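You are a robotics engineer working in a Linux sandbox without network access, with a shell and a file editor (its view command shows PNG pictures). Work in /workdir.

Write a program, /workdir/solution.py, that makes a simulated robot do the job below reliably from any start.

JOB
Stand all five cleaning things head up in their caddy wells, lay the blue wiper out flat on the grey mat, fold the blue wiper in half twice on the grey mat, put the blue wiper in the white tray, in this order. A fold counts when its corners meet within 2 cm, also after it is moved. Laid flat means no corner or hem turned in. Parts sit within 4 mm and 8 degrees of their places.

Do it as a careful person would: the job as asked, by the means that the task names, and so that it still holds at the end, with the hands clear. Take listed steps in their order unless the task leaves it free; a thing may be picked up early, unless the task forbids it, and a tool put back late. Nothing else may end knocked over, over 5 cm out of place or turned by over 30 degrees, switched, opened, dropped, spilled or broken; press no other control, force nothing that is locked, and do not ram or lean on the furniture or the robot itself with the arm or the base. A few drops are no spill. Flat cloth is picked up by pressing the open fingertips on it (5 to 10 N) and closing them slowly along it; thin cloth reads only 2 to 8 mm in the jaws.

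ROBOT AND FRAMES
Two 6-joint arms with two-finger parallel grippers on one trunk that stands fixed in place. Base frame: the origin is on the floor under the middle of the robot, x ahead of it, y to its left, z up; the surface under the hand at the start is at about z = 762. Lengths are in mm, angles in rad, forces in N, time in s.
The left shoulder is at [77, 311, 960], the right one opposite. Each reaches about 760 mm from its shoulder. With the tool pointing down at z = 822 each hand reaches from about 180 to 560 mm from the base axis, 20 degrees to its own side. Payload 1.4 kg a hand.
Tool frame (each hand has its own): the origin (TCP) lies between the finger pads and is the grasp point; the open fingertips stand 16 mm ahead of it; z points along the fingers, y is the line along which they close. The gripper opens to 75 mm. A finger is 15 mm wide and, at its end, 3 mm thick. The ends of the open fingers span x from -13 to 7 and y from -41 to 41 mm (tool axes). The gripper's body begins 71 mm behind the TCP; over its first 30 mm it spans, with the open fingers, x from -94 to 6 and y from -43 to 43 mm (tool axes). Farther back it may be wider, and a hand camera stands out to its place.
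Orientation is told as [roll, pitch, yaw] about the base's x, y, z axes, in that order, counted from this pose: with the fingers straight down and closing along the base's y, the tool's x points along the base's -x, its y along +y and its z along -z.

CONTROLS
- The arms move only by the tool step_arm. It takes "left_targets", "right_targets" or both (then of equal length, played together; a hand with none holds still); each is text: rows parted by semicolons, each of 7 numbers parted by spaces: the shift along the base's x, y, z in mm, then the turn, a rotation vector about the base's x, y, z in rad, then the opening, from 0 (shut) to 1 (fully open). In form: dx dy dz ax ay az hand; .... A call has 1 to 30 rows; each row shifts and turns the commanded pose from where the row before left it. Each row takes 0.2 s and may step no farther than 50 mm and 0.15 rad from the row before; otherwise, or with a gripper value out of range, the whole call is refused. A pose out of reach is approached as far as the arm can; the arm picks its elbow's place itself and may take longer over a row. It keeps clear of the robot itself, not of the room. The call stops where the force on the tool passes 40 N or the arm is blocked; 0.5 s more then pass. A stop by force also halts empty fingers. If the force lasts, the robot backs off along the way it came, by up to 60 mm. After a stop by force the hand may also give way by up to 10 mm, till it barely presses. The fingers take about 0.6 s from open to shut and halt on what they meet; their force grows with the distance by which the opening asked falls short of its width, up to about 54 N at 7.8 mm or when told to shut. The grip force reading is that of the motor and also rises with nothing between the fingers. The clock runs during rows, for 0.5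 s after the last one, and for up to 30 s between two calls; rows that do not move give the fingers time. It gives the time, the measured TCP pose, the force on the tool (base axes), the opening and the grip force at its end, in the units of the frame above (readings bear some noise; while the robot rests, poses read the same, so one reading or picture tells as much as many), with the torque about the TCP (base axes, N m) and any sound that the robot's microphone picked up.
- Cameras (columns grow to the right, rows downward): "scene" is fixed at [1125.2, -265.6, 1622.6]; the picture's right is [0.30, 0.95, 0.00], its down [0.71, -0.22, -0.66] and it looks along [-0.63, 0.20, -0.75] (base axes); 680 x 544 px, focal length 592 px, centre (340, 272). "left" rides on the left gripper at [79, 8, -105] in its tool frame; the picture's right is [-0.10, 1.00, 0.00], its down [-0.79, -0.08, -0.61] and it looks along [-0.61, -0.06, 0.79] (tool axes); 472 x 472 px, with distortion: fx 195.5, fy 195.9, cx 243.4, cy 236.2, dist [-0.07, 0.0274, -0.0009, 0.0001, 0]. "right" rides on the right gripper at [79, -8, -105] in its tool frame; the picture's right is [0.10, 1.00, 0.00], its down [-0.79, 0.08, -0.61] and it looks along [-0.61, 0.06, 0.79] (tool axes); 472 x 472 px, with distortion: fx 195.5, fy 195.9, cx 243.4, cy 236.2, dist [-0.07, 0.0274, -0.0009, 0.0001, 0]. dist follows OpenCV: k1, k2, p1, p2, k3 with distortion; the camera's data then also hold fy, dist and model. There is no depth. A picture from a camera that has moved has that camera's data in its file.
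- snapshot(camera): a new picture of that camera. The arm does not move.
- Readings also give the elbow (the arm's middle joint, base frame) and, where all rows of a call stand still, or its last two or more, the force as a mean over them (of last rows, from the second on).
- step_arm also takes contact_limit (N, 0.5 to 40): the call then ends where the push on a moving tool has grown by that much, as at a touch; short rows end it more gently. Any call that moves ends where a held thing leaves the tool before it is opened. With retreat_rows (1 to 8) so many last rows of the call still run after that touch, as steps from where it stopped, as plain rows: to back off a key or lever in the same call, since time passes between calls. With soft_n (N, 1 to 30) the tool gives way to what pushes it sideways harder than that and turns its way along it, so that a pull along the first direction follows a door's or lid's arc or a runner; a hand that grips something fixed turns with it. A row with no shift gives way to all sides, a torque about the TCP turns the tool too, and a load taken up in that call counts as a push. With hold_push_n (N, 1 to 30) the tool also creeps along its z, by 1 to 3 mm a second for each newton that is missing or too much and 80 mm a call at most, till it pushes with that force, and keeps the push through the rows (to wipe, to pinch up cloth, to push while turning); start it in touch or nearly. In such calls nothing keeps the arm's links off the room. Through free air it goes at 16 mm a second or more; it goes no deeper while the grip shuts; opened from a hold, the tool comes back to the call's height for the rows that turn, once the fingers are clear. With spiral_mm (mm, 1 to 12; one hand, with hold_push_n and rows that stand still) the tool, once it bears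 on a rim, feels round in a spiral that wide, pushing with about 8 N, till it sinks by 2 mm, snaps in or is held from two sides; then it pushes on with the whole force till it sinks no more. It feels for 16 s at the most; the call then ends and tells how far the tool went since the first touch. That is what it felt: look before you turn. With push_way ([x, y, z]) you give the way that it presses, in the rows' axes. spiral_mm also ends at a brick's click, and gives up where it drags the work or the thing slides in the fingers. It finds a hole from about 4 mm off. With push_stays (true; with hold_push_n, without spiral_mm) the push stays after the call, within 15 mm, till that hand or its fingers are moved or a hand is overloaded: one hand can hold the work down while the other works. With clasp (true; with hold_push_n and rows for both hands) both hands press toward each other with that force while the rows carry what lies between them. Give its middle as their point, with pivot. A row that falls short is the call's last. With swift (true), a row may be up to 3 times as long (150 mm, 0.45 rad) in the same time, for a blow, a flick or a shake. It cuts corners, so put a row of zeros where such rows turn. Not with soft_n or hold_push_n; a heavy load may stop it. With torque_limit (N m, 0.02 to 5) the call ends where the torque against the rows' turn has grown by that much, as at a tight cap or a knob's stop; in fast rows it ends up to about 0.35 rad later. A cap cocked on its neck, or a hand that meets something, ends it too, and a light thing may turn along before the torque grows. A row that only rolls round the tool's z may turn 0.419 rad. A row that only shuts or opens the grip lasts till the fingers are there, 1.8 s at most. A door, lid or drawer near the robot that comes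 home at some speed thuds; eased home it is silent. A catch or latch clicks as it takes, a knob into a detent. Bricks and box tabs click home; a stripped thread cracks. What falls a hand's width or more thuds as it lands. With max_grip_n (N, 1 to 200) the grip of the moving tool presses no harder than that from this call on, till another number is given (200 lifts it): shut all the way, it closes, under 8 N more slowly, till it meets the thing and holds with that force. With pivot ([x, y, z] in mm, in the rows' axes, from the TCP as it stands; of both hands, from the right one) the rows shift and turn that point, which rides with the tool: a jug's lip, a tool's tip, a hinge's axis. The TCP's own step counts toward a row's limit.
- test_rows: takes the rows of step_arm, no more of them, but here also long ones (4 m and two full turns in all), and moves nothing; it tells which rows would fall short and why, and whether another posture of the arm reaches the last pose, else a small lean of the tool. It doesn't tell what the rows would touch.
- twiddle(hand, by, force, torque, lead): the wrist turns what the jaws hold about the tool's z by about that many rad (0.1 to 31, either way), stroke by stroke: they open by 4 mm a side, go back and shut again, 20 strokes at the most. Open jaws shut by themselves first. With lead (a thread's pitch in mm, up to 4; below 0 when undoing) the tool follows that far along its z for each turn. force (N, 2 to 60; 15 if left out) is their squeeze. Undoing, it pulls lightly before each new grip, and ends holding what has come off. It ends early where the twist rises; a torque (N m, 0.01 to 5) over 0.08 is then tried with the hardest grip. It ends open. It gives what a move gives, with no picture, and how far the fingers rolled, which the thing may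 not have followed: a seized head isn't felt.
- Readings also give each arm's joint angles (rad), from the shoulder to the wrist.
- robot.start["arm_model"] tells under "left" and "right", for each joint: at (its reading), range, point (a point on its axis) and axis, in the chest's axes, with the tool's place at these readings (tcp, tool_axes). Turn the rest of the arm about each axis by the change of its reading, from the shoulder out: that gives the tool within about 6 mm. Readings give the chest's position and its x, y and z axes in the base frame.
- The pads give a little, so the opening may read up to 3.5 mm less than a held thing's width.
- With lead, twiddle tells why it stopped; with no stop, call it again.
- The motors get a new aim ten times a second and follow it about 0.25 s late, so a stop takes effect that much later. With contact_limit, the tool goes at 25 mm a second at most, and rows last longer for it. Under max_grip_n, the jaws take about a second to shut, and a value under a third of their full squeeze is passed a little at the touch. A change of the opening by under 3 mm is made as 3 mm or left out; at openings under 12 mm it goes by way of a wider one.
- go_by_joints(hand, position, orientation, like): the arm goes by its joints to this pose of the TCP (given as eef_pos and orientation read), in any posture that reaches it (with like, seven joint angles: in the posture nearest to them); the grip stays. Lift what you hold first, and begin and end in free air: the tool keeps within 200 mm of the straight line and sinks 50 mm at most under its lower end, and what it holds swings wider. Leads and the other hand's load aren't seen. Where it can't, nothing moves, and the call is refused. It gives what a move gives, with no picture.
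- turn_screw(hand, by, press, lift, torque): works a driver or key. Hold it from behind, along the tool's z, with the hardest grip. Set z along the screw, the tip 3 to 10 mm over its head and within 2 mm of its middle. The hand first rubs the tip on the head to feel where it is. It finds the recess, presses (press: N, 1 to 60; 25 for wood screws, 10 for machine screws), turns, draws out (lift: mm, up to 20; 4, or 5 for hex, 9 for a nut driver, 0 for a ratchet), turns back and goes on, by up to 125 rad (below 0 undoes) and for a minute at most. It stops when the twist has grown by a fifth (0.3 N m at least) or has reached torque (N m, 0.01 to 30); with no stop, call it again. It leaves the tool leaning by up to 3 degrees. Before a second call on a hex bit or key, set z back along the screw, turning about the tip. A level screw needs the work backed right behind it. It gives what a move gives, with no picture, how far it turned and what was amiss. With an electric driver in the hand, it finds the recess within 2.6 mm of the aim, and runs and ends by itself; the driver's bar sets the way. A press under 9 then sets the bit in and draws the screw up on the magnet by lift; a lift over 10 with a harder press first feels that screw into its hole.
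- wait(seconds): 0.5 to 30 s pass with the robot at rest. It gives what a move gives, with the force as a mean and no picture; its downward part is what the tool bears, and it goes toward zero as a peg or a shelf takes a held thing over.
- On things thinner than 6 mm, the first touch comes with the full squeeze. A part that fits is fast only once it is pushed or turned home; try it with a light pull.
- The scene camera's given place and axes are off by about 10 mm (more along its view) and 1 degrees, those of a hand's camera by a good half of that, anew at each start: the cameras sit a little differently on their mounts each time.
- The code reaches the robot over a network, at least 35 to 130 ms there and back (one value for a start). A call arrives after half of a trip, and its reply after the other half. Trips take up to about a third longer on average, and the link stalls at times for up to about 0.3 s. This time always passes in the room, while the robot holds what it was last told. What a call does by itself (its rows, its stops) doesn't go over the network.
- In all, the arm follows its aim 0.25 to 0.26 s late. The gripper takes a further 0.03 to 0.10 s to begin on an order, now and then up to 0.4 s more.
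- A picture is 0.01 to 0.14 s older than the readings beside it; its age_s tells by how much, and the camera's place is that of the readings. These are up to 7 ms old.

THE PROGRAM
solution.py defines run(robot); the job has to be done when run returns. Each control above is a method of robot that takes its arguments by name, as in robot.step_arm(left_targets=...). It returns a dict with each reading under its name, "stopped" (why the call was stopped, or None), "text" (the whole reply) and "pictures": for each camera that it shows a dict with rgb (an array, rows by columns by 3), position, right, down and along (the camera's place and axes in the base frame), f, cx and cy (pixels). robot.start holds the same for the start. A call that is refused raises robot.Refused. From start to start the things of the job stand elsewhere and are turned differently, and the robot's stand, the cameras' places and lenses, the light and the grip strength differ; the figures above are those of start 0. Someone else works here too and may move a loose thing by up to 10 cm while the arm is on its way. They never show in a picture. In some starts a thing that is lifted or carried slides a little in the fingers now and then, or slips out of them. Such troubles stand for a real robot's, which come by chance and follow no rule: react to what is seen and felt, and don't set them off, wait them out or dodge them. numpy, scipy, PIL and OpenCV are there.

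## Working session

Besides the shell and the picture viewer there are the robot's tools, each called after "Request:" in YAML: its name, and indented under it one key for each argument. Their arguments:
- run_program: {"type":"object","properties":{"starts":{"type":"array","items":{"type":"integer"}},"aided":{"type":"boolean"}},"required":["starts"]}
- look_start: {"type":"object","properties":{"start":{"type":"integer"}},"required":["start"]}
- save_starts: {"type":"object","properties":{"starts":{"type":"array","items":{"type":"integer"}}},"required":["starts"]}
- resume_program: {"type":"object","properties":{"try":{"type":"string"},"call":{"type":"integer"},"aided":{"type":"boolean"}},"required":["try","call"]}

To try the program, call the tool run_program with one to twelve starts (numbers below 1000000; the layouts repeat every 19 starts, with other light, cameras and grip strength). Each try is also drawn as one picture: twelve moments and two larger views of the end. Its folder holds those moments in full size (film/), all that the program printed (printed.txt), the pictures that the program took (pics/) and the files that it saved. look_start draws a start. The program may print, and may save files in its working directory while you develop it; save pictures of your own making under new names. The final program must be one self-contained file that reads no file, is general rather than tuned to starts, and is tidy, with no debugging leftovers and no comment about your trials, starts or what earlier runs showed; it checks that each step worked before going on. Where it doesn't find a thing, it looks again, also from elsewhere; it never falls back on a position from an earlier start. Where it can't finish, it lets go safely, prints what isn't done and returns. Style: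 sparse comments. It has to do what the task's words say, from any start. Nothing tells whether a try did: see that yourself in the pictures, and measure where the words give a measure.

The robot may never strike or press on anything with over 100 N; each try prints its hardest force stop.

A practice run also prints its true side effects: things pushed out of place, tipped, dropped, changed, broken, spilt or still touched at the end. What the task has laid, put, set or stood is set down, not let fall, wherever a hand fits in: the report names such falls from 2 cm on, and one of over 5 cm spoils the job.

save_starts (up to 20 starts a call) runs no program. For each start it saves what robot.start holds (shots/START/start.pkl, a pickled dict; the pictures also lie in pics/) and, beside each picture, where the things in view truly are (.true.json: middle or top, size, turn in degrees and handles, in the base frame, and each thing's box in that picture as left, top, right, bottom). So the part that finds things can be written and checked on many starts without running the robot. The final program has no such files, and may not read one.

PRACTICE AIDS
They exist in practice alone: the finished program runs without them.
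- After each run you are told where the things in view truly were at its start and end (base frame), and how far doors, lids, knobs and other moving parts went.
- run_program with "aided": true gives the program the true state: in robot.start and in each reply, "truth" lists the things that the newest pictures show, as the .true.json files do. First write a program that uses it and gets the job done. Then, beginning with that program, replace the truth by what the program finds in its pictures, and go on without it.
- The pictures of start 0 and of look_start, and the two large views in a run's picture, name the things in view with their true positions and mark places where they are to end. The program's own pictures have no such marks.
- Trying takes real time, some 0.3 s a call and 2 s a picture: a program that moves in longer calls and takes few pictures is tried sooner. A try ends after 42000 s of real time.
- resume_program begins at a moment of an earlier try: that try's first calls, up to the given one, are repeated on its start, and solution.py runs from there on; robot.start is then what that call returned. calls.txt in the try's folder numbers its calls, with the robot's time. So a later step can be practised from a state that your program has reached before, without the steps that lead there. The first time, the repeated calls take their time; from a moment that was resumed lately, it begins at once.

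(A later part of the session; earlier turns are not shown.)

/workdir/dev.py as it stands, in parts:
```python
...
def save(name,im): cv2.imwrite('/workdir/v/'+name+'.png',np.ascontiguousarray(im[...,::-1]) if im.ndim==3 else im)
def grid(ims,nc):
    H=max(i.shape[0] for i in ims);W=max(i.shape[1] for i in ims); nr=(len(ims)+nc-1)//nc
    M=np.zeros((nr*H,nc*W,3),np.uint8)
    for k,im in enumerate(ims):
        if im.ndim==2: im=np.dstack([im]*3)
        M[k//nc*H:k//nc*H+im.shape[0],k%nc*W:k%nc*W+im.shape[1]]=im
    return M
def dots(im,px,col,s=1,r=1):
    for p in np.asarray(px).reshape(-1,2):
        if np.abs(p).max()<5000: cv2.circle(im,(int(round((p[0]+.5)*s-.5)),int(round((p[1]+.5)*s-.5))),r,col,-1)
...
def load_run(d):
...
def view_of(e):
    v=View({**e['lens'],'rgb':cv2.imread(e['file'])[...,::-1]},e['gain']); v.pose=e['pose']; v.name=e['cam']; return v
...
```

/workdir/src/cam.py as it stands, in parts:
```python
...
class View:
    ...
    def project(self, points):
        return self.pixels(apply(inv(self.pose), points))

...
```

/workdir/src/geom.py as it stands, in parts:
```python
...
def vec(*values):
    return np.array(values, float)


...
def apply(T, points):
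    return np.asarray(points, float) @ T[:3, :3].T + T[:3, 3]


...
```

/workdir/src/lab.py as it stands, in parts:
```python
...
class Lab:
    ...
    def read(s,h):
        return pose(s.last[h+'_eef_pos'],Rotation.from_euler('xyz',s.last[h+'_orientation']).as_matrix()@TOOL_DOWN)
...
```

```bash
cd /workdir && cat src/sheet.py fake.py k3.py; cat l.sh; cat m.sh
```

```text
def crossing(first, second):
    """Where two level lines, each a point and a direction, meet."""
    (p, u), (q, v) = first, second
    sine = np.cross(u, v)[2]
    return p + u * np.cross(q - p, v)[2] / (sine if abs(sine) > 1e-3 else 1e-3)


def line_through(points):
    ux, uy, x, y = cv2.fitLine(np.float32(points[:, :2]), cv2.DIST_HUBER, 2.0, 0.01, 0.01).ravel()
    return vec(x, y, MAT_TOP), vec(ux, uy, 0)


Corner = namedtuple("Corner", "index point inward angle")


class Sheet:
    """The wiper's outline as seen from above, pieced together from pictures."""

    CELL = 2.0
    GRID = np.stack(np.meshgrid(np.arange(140, 900, CELL), np.arange(-720, 520, CELL), [MAT_TOP], indexing="ij"), -1)[:, :, 0]

    def __init__(self, view, solids=(), z=MAT_TOP):
        self.z = z
        self.blue = view.evidence(self.GRID + (z + 1.5 - MAT_TOP) * Z, "wiper")[0]
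        for solid in solids:
            self.blue[solid.gap(self.GRID + 5 * Z) < 5] = 0
        self.trace()

    def refine(self, view, centre, radius=90):
        """Takes a part of the outline from a closer picture; what stands up is cut back by both pictures."""
        near = np.linalg.norm((self.GRID - centre)[..., :2], axis=-1) < radius
        blue, shown = view.evidence(self.GRID[near] + (self.z + 1.5 - MAT_TOP) * Z, "wiper")
        if shown[self.blue[near] > 0.5].any() and blue[shown & (self.blue[near] > 0.5)].mean() < 0.4:
            raise Trouble("the blue wiper isn't where it was seen")
        self.blue[near] = np.where(shown, np.minimum(blue, ndimage.maximum_filter(self.blue, 9)[near]), self.blue[near])
        self.trace()

    def trace(self):
        mask = cv2.morphologyEx(np.uint8(self.blue > 0.55), cv2.MORPH_OPEN, np.ones((2, 2), np.uint8), anchor=(0, 0))
        mask = np.roll(mask, (1, 1), (0, 1))
        contour = max(cv2.findContours(mask, cv2.RETR_EXTERNAL, cv2.CHAIN_APPROX_NONE)[0], key=cv2.contourArea, default=None)
        if contour is None or cv2.contourArea(contour) * self.CELL ** 2 < 4000:
            raise Trouble("the blue wiper isn't in sight")
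        ring = ndimage.gaussian_filter1d(self.GRID[contour[:, 0, 1], contour[:, 0, 0]], 1.0, axis=0, mode="wrap")
        twice = np.cross(ring, np.roll(ring, -1, 0))[:, 2].sum()
        ring = np.concatenate([ring, ring[:1]])[::1 if twice > 0 else -1]
        run = np.r_[0, np.cumsum(np.linalg.norm(np.diff(ring, axis=0), axis=1))]
        self.ring = np.stack([np.interp(np.arange(0, run[-1], self.CELL), run, ring[:, k]) for k in range(3)], 1)
        self.area = abs(twice) / 2 + run[-1] * self.CELL / 2
        self.box = np.c_[cv2.boxPoints(cv2.minAreaRect(np.float32(self.ring[:, :2]))), np.full(4, MAT_TOP)]
        self.middle = self.box.mean(0)
        self.corners = self.find_corners()

    def stretch(self, first, last):
        return self.ring[np.arange(first, first + (last - first) % len(self.ring) + 1) % len(self.ring)]

    def find_corners(self):
        before, after = (unit(np.roll(self.ring, k, 0) - self.ring) for k in (12, -12))
        angles = np.arctan2(np.cross(after, before)[:, 2], (after * before).sum(1)) % (2 * np.pi)
        corners = []
        for k in np.flatnonzero((angles == ndimage.minimum_filter1d(angles, 21, mode="wrap")) & (angles < 2.5)):
            point = crossing(line_through(self.stretch(k - 14, k - 3)), line_through(self.stretch(k + 3, k + 14)))
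            corners.append(Corner(k, point if norm(point - self.ring[k]) < 7 else self.ring[k], unit(before[k] + after[k]), angles[k]))
        return corners

    def corner_near(self, point):
        return min(self.corners, key=lambda corner: norm(corner.point - point) + 15 * corner.angle)

    def edge_point(self, point, out):
        """The outermost place of the outline on a line through the point."""
        aside = np.abs(np.cross(self.ring - point, out)[:, 2])
        reach = ((self.ring - point) @ out)[aside < max(6, aside.min() + 1)]
        return point + out * np.median(reach[reach > reach.max() - 8])

    def quad(self):
        """The corners at which the outline's sides would meet: near right, far right, far left, near left."""
        corners = self.box[np.argsort([bearing(corner - self.middle) for corner in self.box])]
        for reach in (40, 20):
            lines = []
            for a, b in zip(corners, np.roll(corners, -1, 0)):
                along, across = (self.ring - a) @ (b - a) / norm(b - a) ** 2, np.cross(self.ring - a, unit(b - a))[:, 2]
                side = self.ring[(np.abs(along - 0.5) < 0.42) & (np.abs(across) < reach)]
                lines.append(line_through(side) if len(side) > 20 else (a, unit(b - a)))
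            corners = np.array([crossing(lines[k - 1], lines[k]) for k in range(4)])
        return corners

    def misfit(self, length, width):
        """By how many mm the outline departs from a rectangle: in its sides' lengths, in their course, and at each corner."""
        corners = self.quad()
        ends = np.roll(corners, -1, 0)
        sides = np.linalg.norm(ends - corners, axis=1)
        size = min(np.abs(sides - np.tile(pair, 2)).max() for pair in ((length, width), (width, length)))
        gaps = np.linalg.norm(self.ring[:, None] - corners, axis=2)
        strays = np.abs([np.cross(self.ring - a, unit(b - a))[:, 2] for a, b in zip(corners, ends)]).min(0)
        return float(size), float(strays[gaps.min(1) > 30].max()), gaps.min(0)
exec(open('dev.py').read())
class Fake:
    """kinematic stand-in"""
    class Refused(Exception): pass
    def __init__(s,start):
        s.start=start; s.n=0; s.truth=None; s.t=0; s.state={k:v for k,v in start.items() if k.startswith(('left','right'))}
        s.T={a:pose(start[a+'_eef_pos'],Rotation.from_euler('xyz',start[a+'_orientation']).as_matrix()@TOOL_DOWN) for a in SIDES}; s.gap={a:75 for a in SIDES}; s.taut=None
    def reply(s):
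        s.n+=1; r=dict(s.state,stopped=None,t=s.t)
        T=dict(s.T)
        if max(s.gap.values())<3 and s.taut:
            d=T['left'][:3,3]-T['right'][:3,3]; e=max(0,norm(d)-s.taut)*unit(d)/2; T={'left':shifted(T['left'],-e),'right':shifted(T['right'],e)}
        for a in SIDES:
            r[a+'_eef_pos']=T[a][:3,3]; r[a+'_orientation']=Rotation.from_matrix(T[a][:3,:3]@TOOL_DOWN).as_euler('xyz'); r[a+'_finger_gap']=s.gap[a]
        return r
    def step_arm(s,**k):
        for a in SIDES:
            if a+'_targets' in k:
                rows=[np.array(r.split(),float) for r in k[a+'_targets'].split(';')]
                for r in rows:
                    assert norm(r[:3])<=50 and norm(r[3:6])<=0.15 and 0<=r[6]<=1
                    s.T[a]=nudged(s.T[a],r[:6]); s.gap[a]=max(2,75*r[6])
        s.t+=0.2*len(rows)+0.5; return s.reply()
    def wait(s,seconds): return s.reply()
    def snapshot(s,camera):
        p=s.start['pictures'][camera]; return dict(pictures={camera:{**p,'rgb':np.zeros((8,8,3),np.uint8)}})
def log(*a): print(*a)
def record(*a): pass
def checkpoint(*a,**k): pass
def judge(*a): pass
def report(*a): pass
def fake_rig(cp):
    D=pickle.load(open(cp,'rb')); f=Fake(D['start']); rig=Rig(f); rig.mat,rig.scene_pose,rig.gains=Body(MAT,D['mat']),D['scene'],D['gains']
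    rig.solids={n:Body({**SHAPES,'caddy':CADDY,'tray':TRAY}[n],T) for n,T in D['solids'].items()}
    for s,a in rig.arms.items(): a.__dict__.update(D['arms'][s]); f.T[s]=a.command
    rig.note(f.reply()); return rig,D
def logged_sheet(run,n):
    return Sheet(view_of(next(e for e in load_run(run)['log'] if e['n']==n)))
Sheet.refine=lambda *a:None
Rig.learn=lambda *a:None
def poly(pts):
    S=Sheet.__new__(Sheet); S.z=MAT_TOP
    m=np.zeros(S.GRID.shape[:2],np.uint8); cv2.fillPoly(m,[np.int32((np.array(pts)[:,:2]-S.GRID[0,0,:2])[:,::-1]/S.CELL)],1); S.blue=np.float32(m); S.trace(); return S
def rect(c,a,b): return poly([c+vec(i*a/2,j*b/2,0) for i,j in ((1,1),(1,-1),(-1,-1),(-1,1))])
def layout_rig(n,stowed=True):
    start=pickle.load(open(f'shots/{n}/start.pkl','rb')); T={}
    for f in glob.glob(f'shots/{n}/pics/*.true.json'): T.update(tdict(json.load(open(f))['things']))
    f=Fake(start); rig=Rig(f); rig.note(f.reply()); rig.T=T
    rig.mat=Body(MAT,pose(vec(*T['grey mat']['top'][:2],MAT_TOP))); t=T['wiper tray']
    rig.solids['tray']=Body(TRAY,pose(vec(*t['top'][:2],TABLE),rot(np.radians(t['yaw'])*Z)))
    C=rig.solids['caddy']=Body(CADDY,truth_pose(T['cleaning caddy']))
    for k,sh in SHAPES.items(): rig.solids[k]=Body(sh,C.pose@pose((WELLS[k][0],0,4)) if stowed else truth_pose(T[k]))
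    return rig
exec(open('fake.py').read())
def trace(*a): pass
def blade(tip, course, pitch, gap=0.0, flip=0*X):
    T = at_tip(tip, rot(flip) @ tool_pose((0,0,0), course-np.pi/2, np.pi/2-pitch, course)[:3,:3])
    return shifted(T, gap/2*T[:3,1])
if __name__=='__main__':
  for n in range(19):
    rig=layout_rig(n); F=Folder(rig); m=F.mat; arm=rig.right
    for a in rig.arms.values(): a.command=rig.rest_pose(a)
    out=[]
    for x in (350,370,390,410):
        for dy in (-30,0):
            f=vec(x,m[1]+dy-147,MAT_TOP)
            ent=''.join('#' if rig.allows({arm:[blade(f+50*Y+d*heading(c),c,.6,50) for d in (-25,25)]},3,gap=50) else '.' for c in (.4,.6,.8))
            cl=''.join('#' if rig.allows({arm:[blade(f+60*Y+80*X,c,.42,50)]},3,gap=50) else '.' for c in (1.2,1.05,.9))
            fl=''.join('#' if rig.allows({arm:[blade(f+y*Y+80*X+z*Z,1.1,.42,0,-a*X) for y,z in ((234,22),(290,55))]},3,gap=25) else '.' for a in (.8,1.1,1.4,1.7))
            p=f+147*Y+122*X
            tr=''.join('#' if rig.allows({arm:[blade(p+d*Y,c,pt,56) for d,pt in ((-25,.5),(80,.4))]},3,gap=56) else '.' for c in (1.57,1.4,1.2))
            out.append(' '.join((ent,cl,fl,tr)))
    print('%2d %3d %4d'%(n,*m[:2]),' | '.join(out))
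#!/bin/bash
# l.sh NNN... : short logs
for n in "$@"; do for d in runs/${n}_*; do echo "== $d"; grep -v "pressed\|lifted\|register\|SURVEY\|refined" $d/dbg.txt | cut -c1-${W:-170}; done; done; date
#!/bin/bash
# m.sh [final | checkpoints...] builds the real program (dev build unless final)
python3 /workdir/build.py /workdir/src/main.py "$@"
```

```bash
cd /workdir; ./l.sh 103 104 105; cat runs/105_*/printed.txt | tail; W=380 python3 cv.py 4 380 105_8:0-999; python3 k3.py
```

```text
== runs/103_start8
[285 #178] PAIRS 1 [5. 3.] xy [5. 3.] rel [[0, 0, 2], [-1, 296, 2], [2, 297, 3], [5, 2, 3]]
[285 #178] (4.650084799806876, 28.10165187205029, array([24.8,  4.4,  2.5,  2.1]))
[285 #178] quad [ 389.3 -137.4  761.2] [ 541.  -138.3  761.2] [536.1 158.4 761.2] [393.  157.  761.2] tip [ 409.1 -115.4  766. ]
[295 #182] NOTE under [-0.6 -0.   1.7] [-1.5 -0.1  0.9]
[297 #184] NOTE under [-3.1  1.7  1.9] [-1.  -1.3  0.9]
[298 #186] NOTE under [-4.6  2.4  1.7] [-1.2 -0.1  1.7]
[300 #188] NOTE under [-2.2 -1.1  1.5] [-3.5 -0.8  2.1]
[302 #192] NOTE clamp 2.1
[308 #195] z axis [ 3.7 -1.1 -9.2]
[312 #198] z axis [ 5.  -3.2 -8. ]
[315 #201] z axis [ 4.3  0.3 -9. ]
[323 #207] PAIRS 2 [5. 4. 4. 2. 3. 1.] xy [3. 2. 3. 2. 3. 1.] rel [[0, 0, 6], [-3, 1, 2], [-1, 2, 3], [-1, 3, 3]]
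[323 #207] NOTE misfit 6 4 [3. 4. 3. 5.] True
== runs/104_start8
[323 #208] quad [392.3  14.  761.2] [540.1  16.1 761.2] [539.7 157.3 761.2] [394.8 160.6 761.2]
[331 #213] NOTE under [ 0.9 -0.8  2. ] [-4.2 -2.6  3.6]
[333 #215] NOTE under [ 4.1 -3.5  2.3] [-0.6 -0.8  1.4]
[334 #217] NOTE under [ 6.7 -5.9  2.1] [-0.8 -3.   2.9]
[336 #219] NOTE under [ 6.1 -5.5  1.8] [-1.1 -1.2  1.2]
[339 #223] NOTE clamp 6.2
[339 #223] True r reach 0.30 0/1 j4 beam 221 room 103 tray apart 430
[342 #226] True r reach 0.30 0/1 j4 beam 199 room 140 alcohol dispenser apart 379
[344 #229] True r reach 0.61 0/1 j3 beam 256 room 120 tray apart 495
[350 #232] True r reach 0.42 1/2 j3 beam 232 room 33 tray apart 503
[353 #235] False r reach 0.44 0/2 j3 beam 229 room 2 tray apart 503
[362 #244] PAIRS tray [11.  2.  9.] xy [10.  1.  9.] rel [[0, 0, 7], [-91, 52, 4], [-5, -9, 4], [-1, -1, 5]]
== runs/105_start8
[323 #208] quad [392.6  14.  761.2] [540.   15.9 761.2] [540.  157.3 761.2] [394.5 160.6 761.2]
[331 #213] NOTE under [ 0.  -0.4  1.9] [-3.9 -4.3  5.3]
[333 #215] NOTE under [ 4.8 -5.2  1.9] [-0.4 -3.5  4.4]
[336 #217] NOTE under [ 7.7 -4.2  2. ] [ 0.  -2.5  2.9]
[340 #221] NOTE clamp 2.3
[340 #221] True r reach 0.56 1/2 j4 beam 103 room 65 tray apart 358
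[344 #224] True r reach 0.58 0/1 j4 beam 267 room 25 tray apart 503
[346 #227] True r reach 0.57 1/2 j4 beam 258 room 16 tray apart 503
[348 #230] True r reach 0.44 0/1 j4 beam 260 room 19 tray apart 503
[350 #233] True r reach 0.36 0/1 j4 beam 261 room 7 tray apart 503
[359 #242] PAIRS tray [6. 4. 2. 2. 5. 3.] xy [4. 2. 2. 2. 3. 1.] rel [[0, 0, 24], [-4, 1, 20], [-2, 1, 21], [-1, 2, 24]]
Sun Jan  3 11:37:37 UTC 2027
 0 455  -50 ... .## ###. ### | ... ### ##.. ### | ### ..# ##.. ### | ### .## ##.. ### | ### ... ##.. ### | ### ... ##.. ### | ### ... ##.. ### | ### ... #... ###
 1 455 -100 ... ### ###. ### | ... ### ###. ### | ### ### ###. ### | ### ### ###. ### | ### ..# ###. ### | ### ### ##.. ### | ### ... ###. ### | ### ### ##.. ###
 2 405  -50 ... ..# ###. ### | ... .## ##.. ### | ### ... ##.. ### | ### ... ##.. ### | ### ... ##.. ### | ### ... ##.. ### | ### ... ##.. ### | ### ... #... ###
 3 405   50 ... ### #... ### | ... ### #... ### | ### .## #... ### | ### ### #... ### | ### ..# #... ### | ### ### .... ### | ### ... #... ### | ### #.# .... ###
 4 505   50 ... ### #... ### | ... ### #... ### | ### ### #... ### | ### ### #... ### | ### ### #... ### | ### ### .... ### | ### .## #... ### | ### ### .... ###
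 5 505    0 ... ### ##.. ### | ... ### #... ### | ### ### ##.. ### | ### ### #... ### | ### ### #... ### | ### ### #... ### | ### ..# #... ### | ### .## #... ###
 6 405    0 ... ... ##.. ### | ... ### #... ### | ### ... ##.. ### | ### ### #... ### | ### ... #... ### | ### #.. #... ### | ##. ... #... ### | ### #.. #... ###
 7 405  100 ... .## #... ### | ... ### .... ### | ### ..# .... ### | ### ### .... ### | ### ... .... ### | ### ..# .... .## | ### ... .... .## | ### ... .... .##
 8 455   50 ... ### #... ### | ... ### #... ### | ### ### #... ### | ### ### #... ### | ### .## #... ### | ### ### .... ### | ### ... #... ### | ### ### .... ###
 9 455  100 ... ### #... ### | ... ### .... ### | ### .## .... ### | ### ### .... ### | ### ... .... ### | ### ### .... .## | ### ... .... .## | ### ### .... .##
10 455    0 ... ### ##.. ### | ... ### #... ### | ### ..# ##.. ### | ### ### #... ### | ### ... #... ### | ### ### #... ### | ### ... #... ### | ### ##. #... ###
11 405    0 ... ### ##.. ### | ... ### #... ### | ### ### ##.. ### | ### ### #... ### | ### ..# #... ### | ### ### #... ### | ### ... #... ### | ### ### #... ###
12 405   50 ... ... #... ### | ... ### #... ### | ### ... #... ### | ### #.. #... ### | ### ... #... ### | ### ... .... ### | ### ... #... ### | ### ... .... ###
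13 505    0 ... ### ##.. ### | ... ### #... ### | ### ### ##.. ### | ### ### #... ### | ### ### #... ### | ### ### #... ### | ### ### #... ### | ### ### #... ###
14 405   50 ... ... #... ### | ... #.# #... ### | ### ... #... ### | ### #.. #... ### | ### ... #... ### | ### #.. .... ### | ### ... #... ### | ### #.. .... ###
15 455   50 ... ### #... ### | ... ### #... ### | ### ### #... ### | ### ### #... ### | ### ### #... ### | ### ### .... ### | ### .## #... ### | ### ### .... ###
16 505 -100 ... ### ###. ### | ... ### ###. ### | ### ### ###. ### | ### ### ###. ### | ### ### ###. ### | ### ### ##.. ### | ### ..# ###. ### | ### .## ##.. ###
17 405  -50 ... ... ###. ### | ... ### ##.. ### | ### ... ##.. ### | ### ... ##.. ### | ### ... ##.. ### | ### ... ##.. ### | ### ... ##.. ### | ### ... #... ###
18 455 -100 ... ### ###. ### | ... ### ###. ### | ### .## ###. ### | ### ### ###. ### | ### ..# ###. ### | ### .## ##.. ### | ### ... ###. ### | ### ... ##.. ###
```

View /workdir/v/a.png

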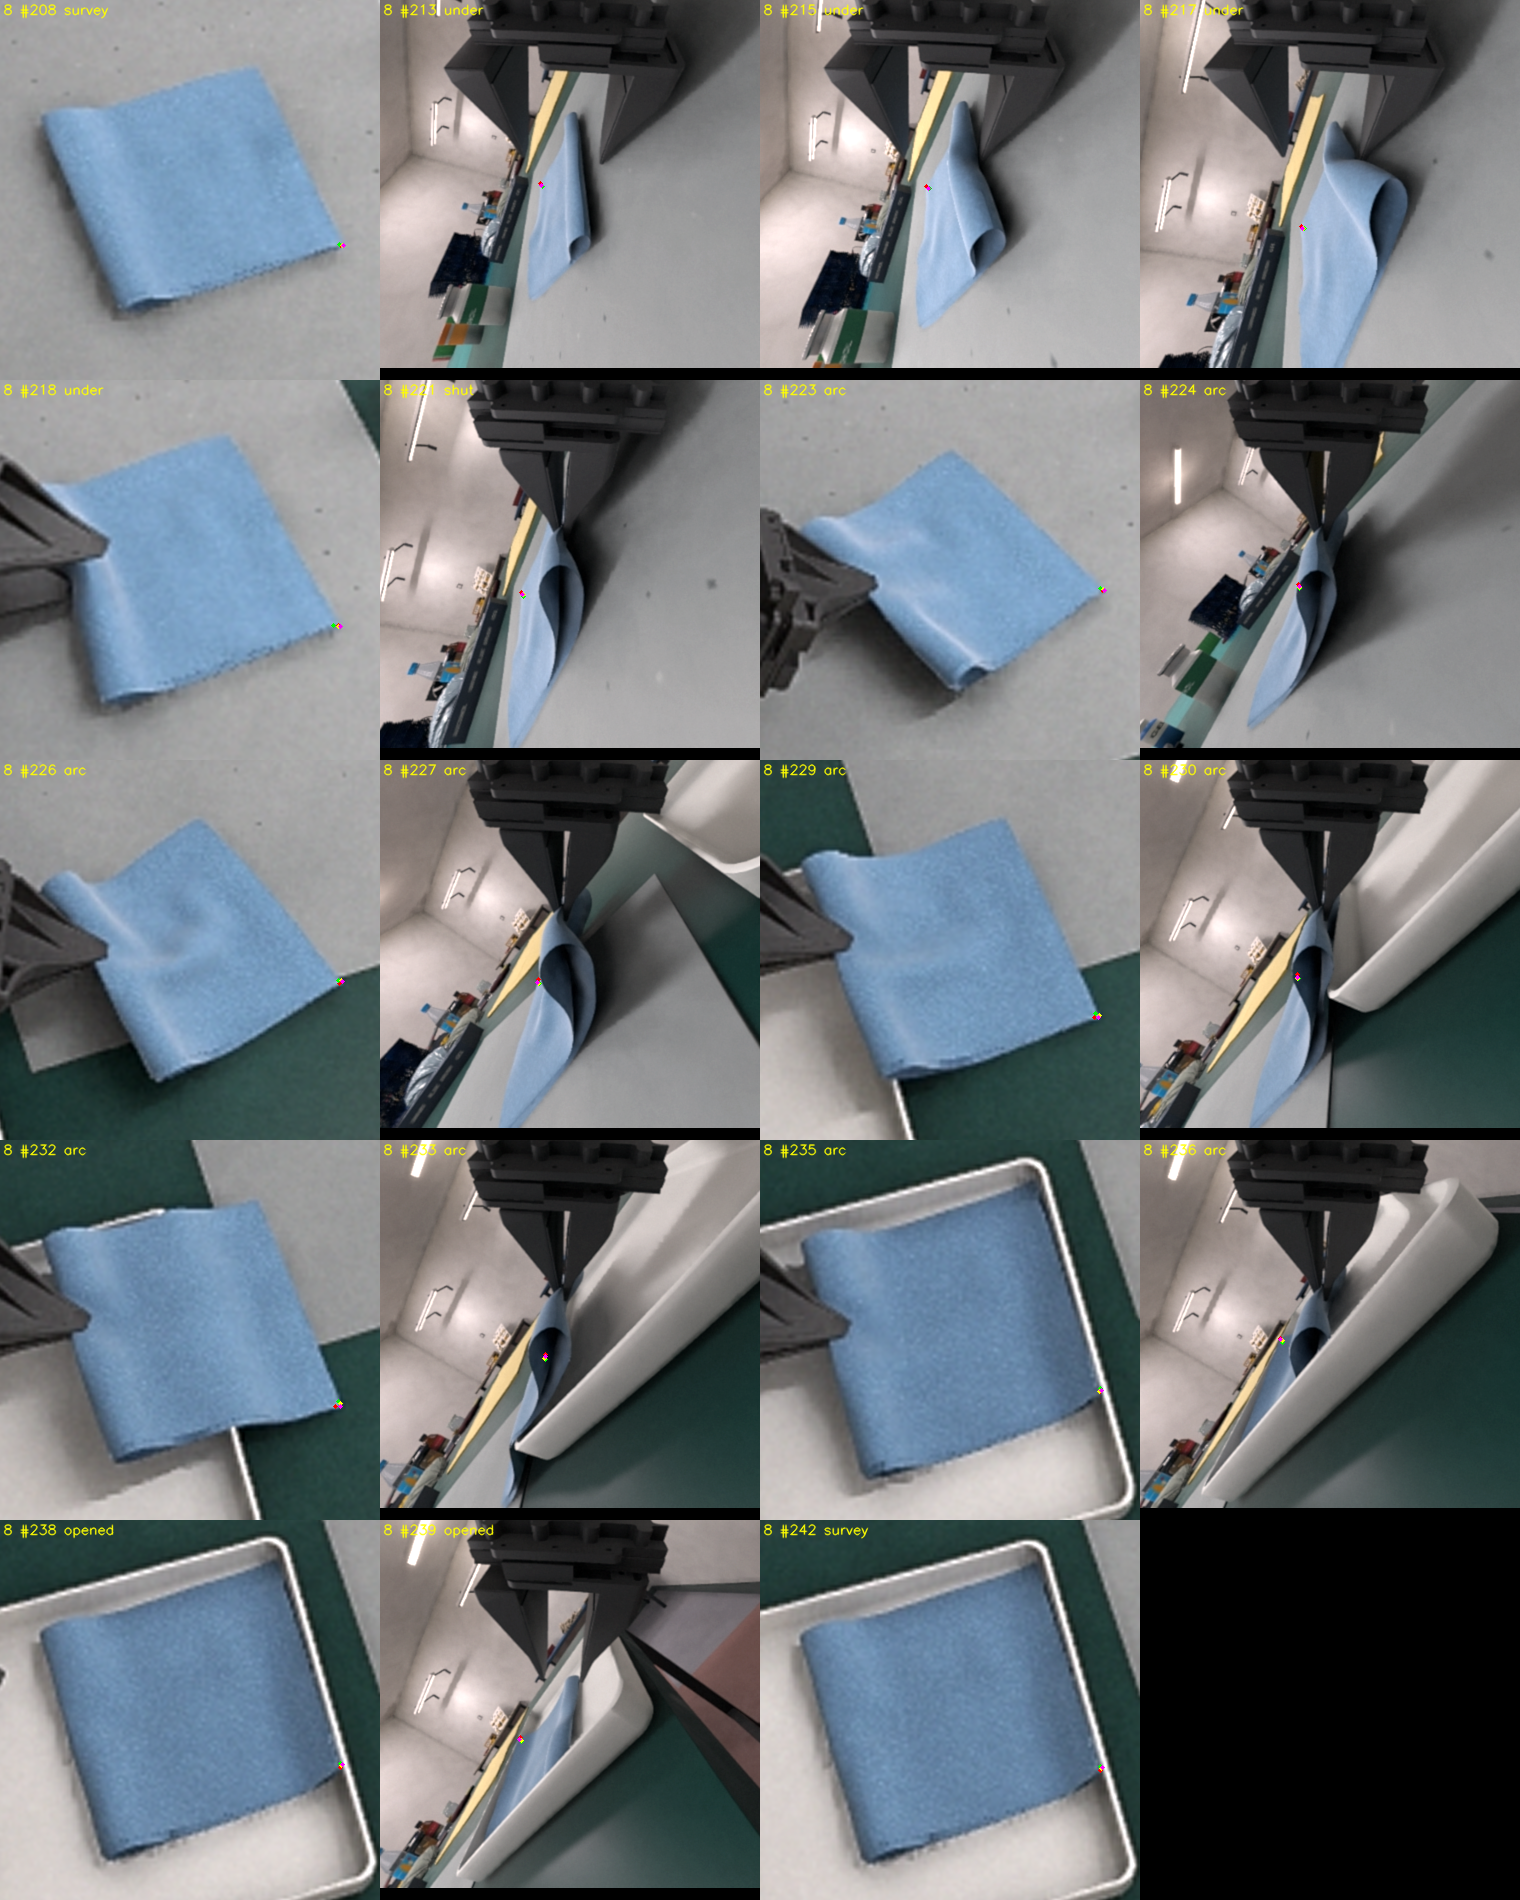

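```bash
cd /workdir && cat cv.py | head -50; cat src/debug.py; grep -n "MAT_HALF\s*=\|MAT_HALF,\|^TRAY\|^BEAM\|^TABLE" src/*.py | head; grep -n "def tool_pose" -A6 src/*.py
```

```text
# cv.py ncols size run_start:lo-hi[/tag,tag] ... : upright crops of hand views / scene crops round the cloth, with true corners
exec(open('dev.py').read())
nc,S=int(sys.argv[1]),int(sys.argv[2]); ims=[]
for a in sys.argv[3:]:
    a,_,tags=a.partition('/'); r,rg=a.split(':'); r=r.replace('_','_start'); D=load_run('runs/'+r)
    rgs=[list(map(int,x.split('-'))) for x in rg.split(',')]
    for e in D['log']:
        if not any(x[0]<=e['n']<=x[-1] for x in rgs) or tags and e['tag'] not in tags.split(','): continue
        v=view_of(e); t=tdict(e['truth'] or []).get('blue wiper'); im=np.clip(v.raw*v.image.mean((0,1))/v.raw.mean((0,1))*1.15,0,255).astype(np.uint8)
        c=fixed_of(D,np.array(t['own_corners'])) if t else np.zeros((0,3)); px=v.project(c)
        if e['cam']=='scene':
            m=ndimage.label(v.map('wiper')>.6)[0]; m=m==1+np.bincount(m.ravel())[1:].argmax(); ys,xs=np.nonzero(m)
            h=max(np.ptp(xs),np.ptp(ys))//2+14; o=vec((xs.min()+xs.max())//2-h,(ys.min()+ys.max())//2-h); w=2*h
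        else:
            w=int(os.environ.get('W',260)); o=vec(243-w//2,215-w*.6)
        s=S/w; A=np.array([[s,0,-o[0]*s],[0,s,-o[1]*s]])
        if e['cam']!='scene': A=np.array([[-1,0,S],[0,-1,S]])@np.r_[A,[[0,0,1]]]
        im=cv2.warpAffine(im,A,(S,S),flags=cv2.INTER_CUBIC)
        for k,p in enumerate(px): dots(im,A@np.r_[p,1],[(255,0,0),(0,255,0),(255,255,0),(255,0,255)][k],r=2)
        text(im,f"{r[9:]} #{e['n']} {e['tag']}"); ims.append(im)
save('a',grid(ims,nc))
import pickle, os, base64, zlib
np.set_printoptions(precision=1, suppress=True, linewidth=200)
LOG = []
STATE = {}
def log(*a):
    with open("dbg.txt", "a") as f:
        print("[%.0f #%d]" % (STATE["rig"].reply.get("t", 0), STATE["rig"].robot.n) if "rig" in STATE else "", *a, file=f)
class Spy:
    def __init__(s, robot):
        s.r = robot; s.start = robot.start; s.Refused = robot.Refused; s.truth = robot.start.get("truth"); s.n = 0
    def __getattr__(s, name):
        f = getattr(s.r, name)
        def call(**k):
            r = f(**k); s.n += 1
            if name == "snapshot": s.truth = r.get("truth")
            return r
        return call
def record(rig, view, picture):
    STATE["rig"] = rig
    view.number = rig.robot.n
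    LOG.append(dict(n=rig.robot.n, cam=view.name, view=view, lens={k: v for k, v in picture.items() if k != "rgb"}, gain=rig.gains[view.name].copy(),
                    truth=rig.robot.truth, tools={s: a.pose for s, a in rig.arms.items()}, gaps={s: a.gap for s, a in rig.arms.items()},
                    joints={s: a.joints for s, a in rig.arms.items()}, t=rig.reply.get("t"), tag=STATE.get("tag")))
    for e in LOG[-12:-11]:
        if "view" in e: e["pose"] = e.pop("view").pose
def dump(rig, **more):
    out = [{**{k: v for k, v in e.items() if k != "view"}, **({"pose": e["view"].pose} if "view" in e else {})} for e in LOG]
    arms = {s: dict(error=a.error, doubt=a.doubt, mount=a.mount, tips=[t[:2] for t in a.tips], sightings=a.sightings) for s, a in rig.arms.items()}
    start = {k: v for k, v in rig.robot.start.items() if k != "pictures"}
    pickle.dump(dict(log=out, arms=arms, mat=rig.mat.pose if rig.mat else None, scene=rig.scene_pose, start=start, gains=rig.gains, **more), open("log.pkl", "wb"))
def truth(rig, name):
    return next((t for t in rig.robot.truth or [] if name in t["name"]), None)
def checkpoint(rig, name, **more):
    """Saves what a resumed run needs."""
    st = STATE.get("start") or rig.robot.start
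    start = {k: v for k, v in st.items() if k not in ("pictures", "text")}
    start["pictures"] = {c: {**p, "rgb": np.zeros((4, 4, 3), np.uint8)} for c, p in st["pictures"].items()}
    arms = {s: dict(error=a.error, doubt=a.doubt, sightings=a.sightings, tips=[t[:2] for t in a.tips], opening=a.opening, command=a.command) for s, a in rig.arms.items()}
    pickle.dump(dict(n=rig.robot.n, t=rig.reply.get('t', 0), start=start, arms=arms, mat=rig.mat.pose, scene=rig.scene_pose, gains=rig.gains, solids={n: b.pose for n, b in rig.solids.items()}, more=more), open(f"cp_{rig.robot.n:04d}_{name}.pkl", "wb"))
def restore(robot):
    Ds = [pickle.loads(zlib.decompress(base64.b64decode(r))) for r in RESUME]
    D = min(Ds, key=lambda D: sum(norm(np.array(D['start']['arm_model'][s]['tcp']) * 0 + D['arms'][s]['command'][:3, 3] - robot.start[s + '_eef_pos']) for s in SIDES) + 10 * abs(D.get('t', 0) - robot.start['t']))
    spy = Spy(robot); now = spy.start; spy.start = STATE["start"] = D["start"]; spy.n = D["n"]
    rig = Rig(spy); STATE["rig"] = rig
    rig.mat, rig.scene_pose, rig.gains = Body(MAT, D["mat"]), D["scene"], D["gains"]
    rig.solids = {n: Body({**SHAPES, 'caddy': CADDY, 'tray': TRAY, 'rest': REST}[n], T) for n, T in D.get('solids', {}).items()}
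    rig.note(now)
    for s, a in rig.arms.items():
        a.__dict__.update(D["arms"][s]); v = View(D["start"]["pictures"][s]); a.tips = [(*t, v.pixels) for t in a.tips]
    return rig, D["more"]
def fixed(rig, p):
    c = np.array(next(t for t in rig.robot.start['truth'] if t['name'] == 'grey mat')['top']); c[2] = MAT_TOP
    return apply(rig.mat.pose @ inv(pose(c)), p)
def own_corners(rig):
    t = truth(rig, 'blue wiper')
    return t and fixed(rig, np.array(t['own_corners']))
def report(w):
    t = truth(w.rig, 'blue wiper'); S = w.sheet
    if not t: return log('SURVEY area %.2f' % (S.area / SIDE ** 2), np.hstack(S.misfit(SIDE, SIDE)).round())
    c = STATE['own'] = own_corners(w.rig); d = np.linalg.norm(c[:, None] - c, axis=2); q = S.quad()
    log('SURVEY open', t['lies_open'], 'area %.2f' % (S.area / SIDE ** 2), 'misfit', np.hstack(S.misfit(SIDE, SIDE)).round(), 'quad', np.linalg.norm(q - np.roll(q, 1, 0), axis=1).round(),
        'D', d[np.triu_indices(4, 1)].round(), 'z', (c[:, 2] - MAT_TOP).round(), 'top', t['top_z'])
def miss_of(w):
    if 'own' not in STATE: return ''
    return np.linalg.norm(w.sheet.quad()[:, None] - STATE['own'], axis=2).min(1).round()
def pairs(w, tag):
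    c = own_corners(w.rig)
    if c is None: return log('PAIRS', tag, 'unseen')
    d = np.linalg.norm(c[:, None] - c, axis=2)[np.triu_indices(4, 1)]; e = np.linalg.norm((c[:, None] - c)[..., :2], axis=2)[np.triu_indices(4, 1)]
    log('PAIRS', tag, d[d < 100].round(), 'xy', e[d < 100].round(), 'rel', (c - vec(*c[0, :2], MAT_TOP)).round().astype(int).tolist())
def judge(w, what, *points):
    LOG[-1].setdefault('marks', []).extend(points)
    if 'own' in STATE:
        d = np.linalg.norm((np.array(points)[:, None] - STATE['own'])[..., :2], axis=2); log('CHOICE', what, d.argmin(1), d.min(1).round())
def why():
    if 'asked' not in STATE: return ''
    rig, paths, o = STATE['asked']; b = {a: a.balls(np.array(paths[a]) if a in paths else [a.aim], o.get('gap')) for a in rig.arms.values()}; out = []
    for a, p in paths.items():
        q = a.joints_for(np.array(p)); m = a.chain.margin(q); j = np.minimum(q - a.chain.range[:, 0] - vec(0, 0, .25, 0, .1, 0), a.chain.range[:, 1] - q)[m.argmin()].argmin()
        near = min((room(b[a], [s]).min(), n) for n, s in rig.solids.items())
        out.append('%s reach %.2f %d/%d j%d beam %.0f room %.0f %s' % (a.side[0], m.min(), m.argmin(), len(m), j, room(b[a], []).min(), *near))
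    return '; '.join(out) + ' apart %.0f' % apart(*b.values()).min()
RESUME = None
def compare(rig, tag, name, b, *more):
    t = truth(rig, name)
    if b is None: return log(tag, name, 'NONE')
    LOG[-1].setdefault('bodies', {})[name] = b.pose
    d = '' if not t else '%s tilt %.0f/%.0f' % (apply(b.pose, t['size'][2] / 2 * Z) - fixed(rig, np.array(t['centre'])), np.degrees(np.arccos(b.pose[2, 2])), t['tilt'])
    log(tag, name.split()[-1][:3], 's%.2f f%.0f u%.2f' % (b.share, b.found, b.support), d, *more)
def seats(rig):
    T = {}
    for e in LOG[-6:]: T.update({t['name']: t for t in e['truth'] or []})
    if 'cleaning caddy' not in T: return
    c = T['cleaning caddy']; C = pose(c['centre'], rot(np.radians(c['yaw']) * Z)); out = []
    for n in SHAPES:
        t = next((t for k, t in T.items() if n in k), None)
        out.append(n.split()[1][:3] + (' ?' if not t else ' %s t%.0f' % ((apply(inv(C), t['centre']) - vec(WELLS[n][0], 0, t['size'][2] / 2 - 18)).round().astype(int).tolist(), t['tilt'])))
    log('SEATS', *out)
def trace(rig, arm, rows, o):
    with open('trace.txt', 'a') as f:
        q = arm.chain.inverse(arm.command)
        print('#%d %.1f %s n%d' % (rig.robot.n, rig.reply['t'], arm.side[0], len(rows)), 'd', np.sum(rows, 0)[:3], 'lag', (arm.command - arm.reading)[:3, 3], 'q', np.degrees(q - arm.joints).round(2).tolist(), 'F', arm.force, o or '', rig.reply['stopped'] or '', file=f)
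src/models.py:1:TABLE, MAT_TOP, RAIL = 760.0, 761.2, 10.0
src/models.py:2:MAT_HALF = vec(195.3, 200.3)
src/models.py:22:    shape = Shape([(-2, 0, MAT_HALF, MAT_HALF, None)], step=9, beside="table")
src/models.py:23:    shape.add_rim(shape.ring(MAT_HALF, 0), "mat")
src/models.py:36:TRAY = Shape([(0, 25, (109, 109), (110, 110), "tray")], step=8, hollow=Shape([(-50, 80, (102, 102), (102, 102), None)]))
src/models.py:38:BEAM = Body(Shape([(0, 62, (160, 434), (160, 434), None)]), pose((0, 0, 794)))
src/rig.py:179:        points = apply(self.mat.pose, np.stack(np.meshgrid(*np.outer(MAT_HALF, ticks), [0]), -1).reshape(-1, 3))
src/rig.py:190:        self.mat = Body(MAT, find_square(view, "white", MAT_HALF, MAT_TOP))
src/rig.py:216:            starts += [(shifted(told, self.mat.pose[:3, 3] - find_square(view, "white", MAT_HALF, MAT_TOP)[:3, 3]), wide, 40)]
src/geom.py:78:def tool_pose(p, yaw=0.0, lean=0.0, way=0.0):
src/geom.py-79-    """Fingers down, turned by yaw, then leaned so that they point toward the heading `way`."""
src/geom.py-80-    return pose(p, rot(lean * np.cross(heading(way), Z)) @ rot(yaw * Z) @ TOOL_DOWN)
```

```bash
cd /workdir && cat > ov.py <<'E'
# ov.py run_start:n ... scene crops with finger model overlay
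exec(open('dev.py').read())
ims=[]
for a in sys.argv[1:]:
    r,ns=a.split(':'); D=load_run('runs/'+r.replace('_','_start'))
    for e in D['log']:
        if str(e['n']) not in ns.split(','): continue
        v=view_of(e); im=np.clip(v.raw*v.image.mean((0,1))/v.raw.mean((0,1))*1.15,0,255).astype(np.uint8)
        T=e['tools']['right']; g=e['gaps']['right']; tips=[apply(T,vec(5,s*g/2,16)) for s in (-1,1)]
        c=v.project(tips[0]); w=170; S=600; s=S/w; o=c-w/2+vec(20,0); A=np.array([[s,0,-o[0]*s],[0,s,-o[1]*s]])
        im=cv2.warpAffine(im,A,(S,S),flags=cv2.INTER_CUBIC)
        for p,col in zip(tips,((255,0,0),(0,255,0))): dots(im,A@np.r_[v.project(p),1],col,r=3)
        print(e['n'],tips,g); ims.append(im)
save('a',grid(ims,3))
E
python3 ov.py 105_8:218,223 104_8:220 103_8:189
```

```text
218 [array([462.62,  56.65, 764.84]), array([475.4 ,  72.45, 816.92])] 55.9
223 [array([496.32,  17.37, 795.65]), array([495.83,  18.52, 797.59])] 2.3
220 [array([514.81,  87.39, 764.61]), array([515.11, 106.83, 817.23])] 56.1
189 [array([ 472.18, -109.97,  766.2 ]), array([483.38, -84.44, 826.02])] 66.0
```

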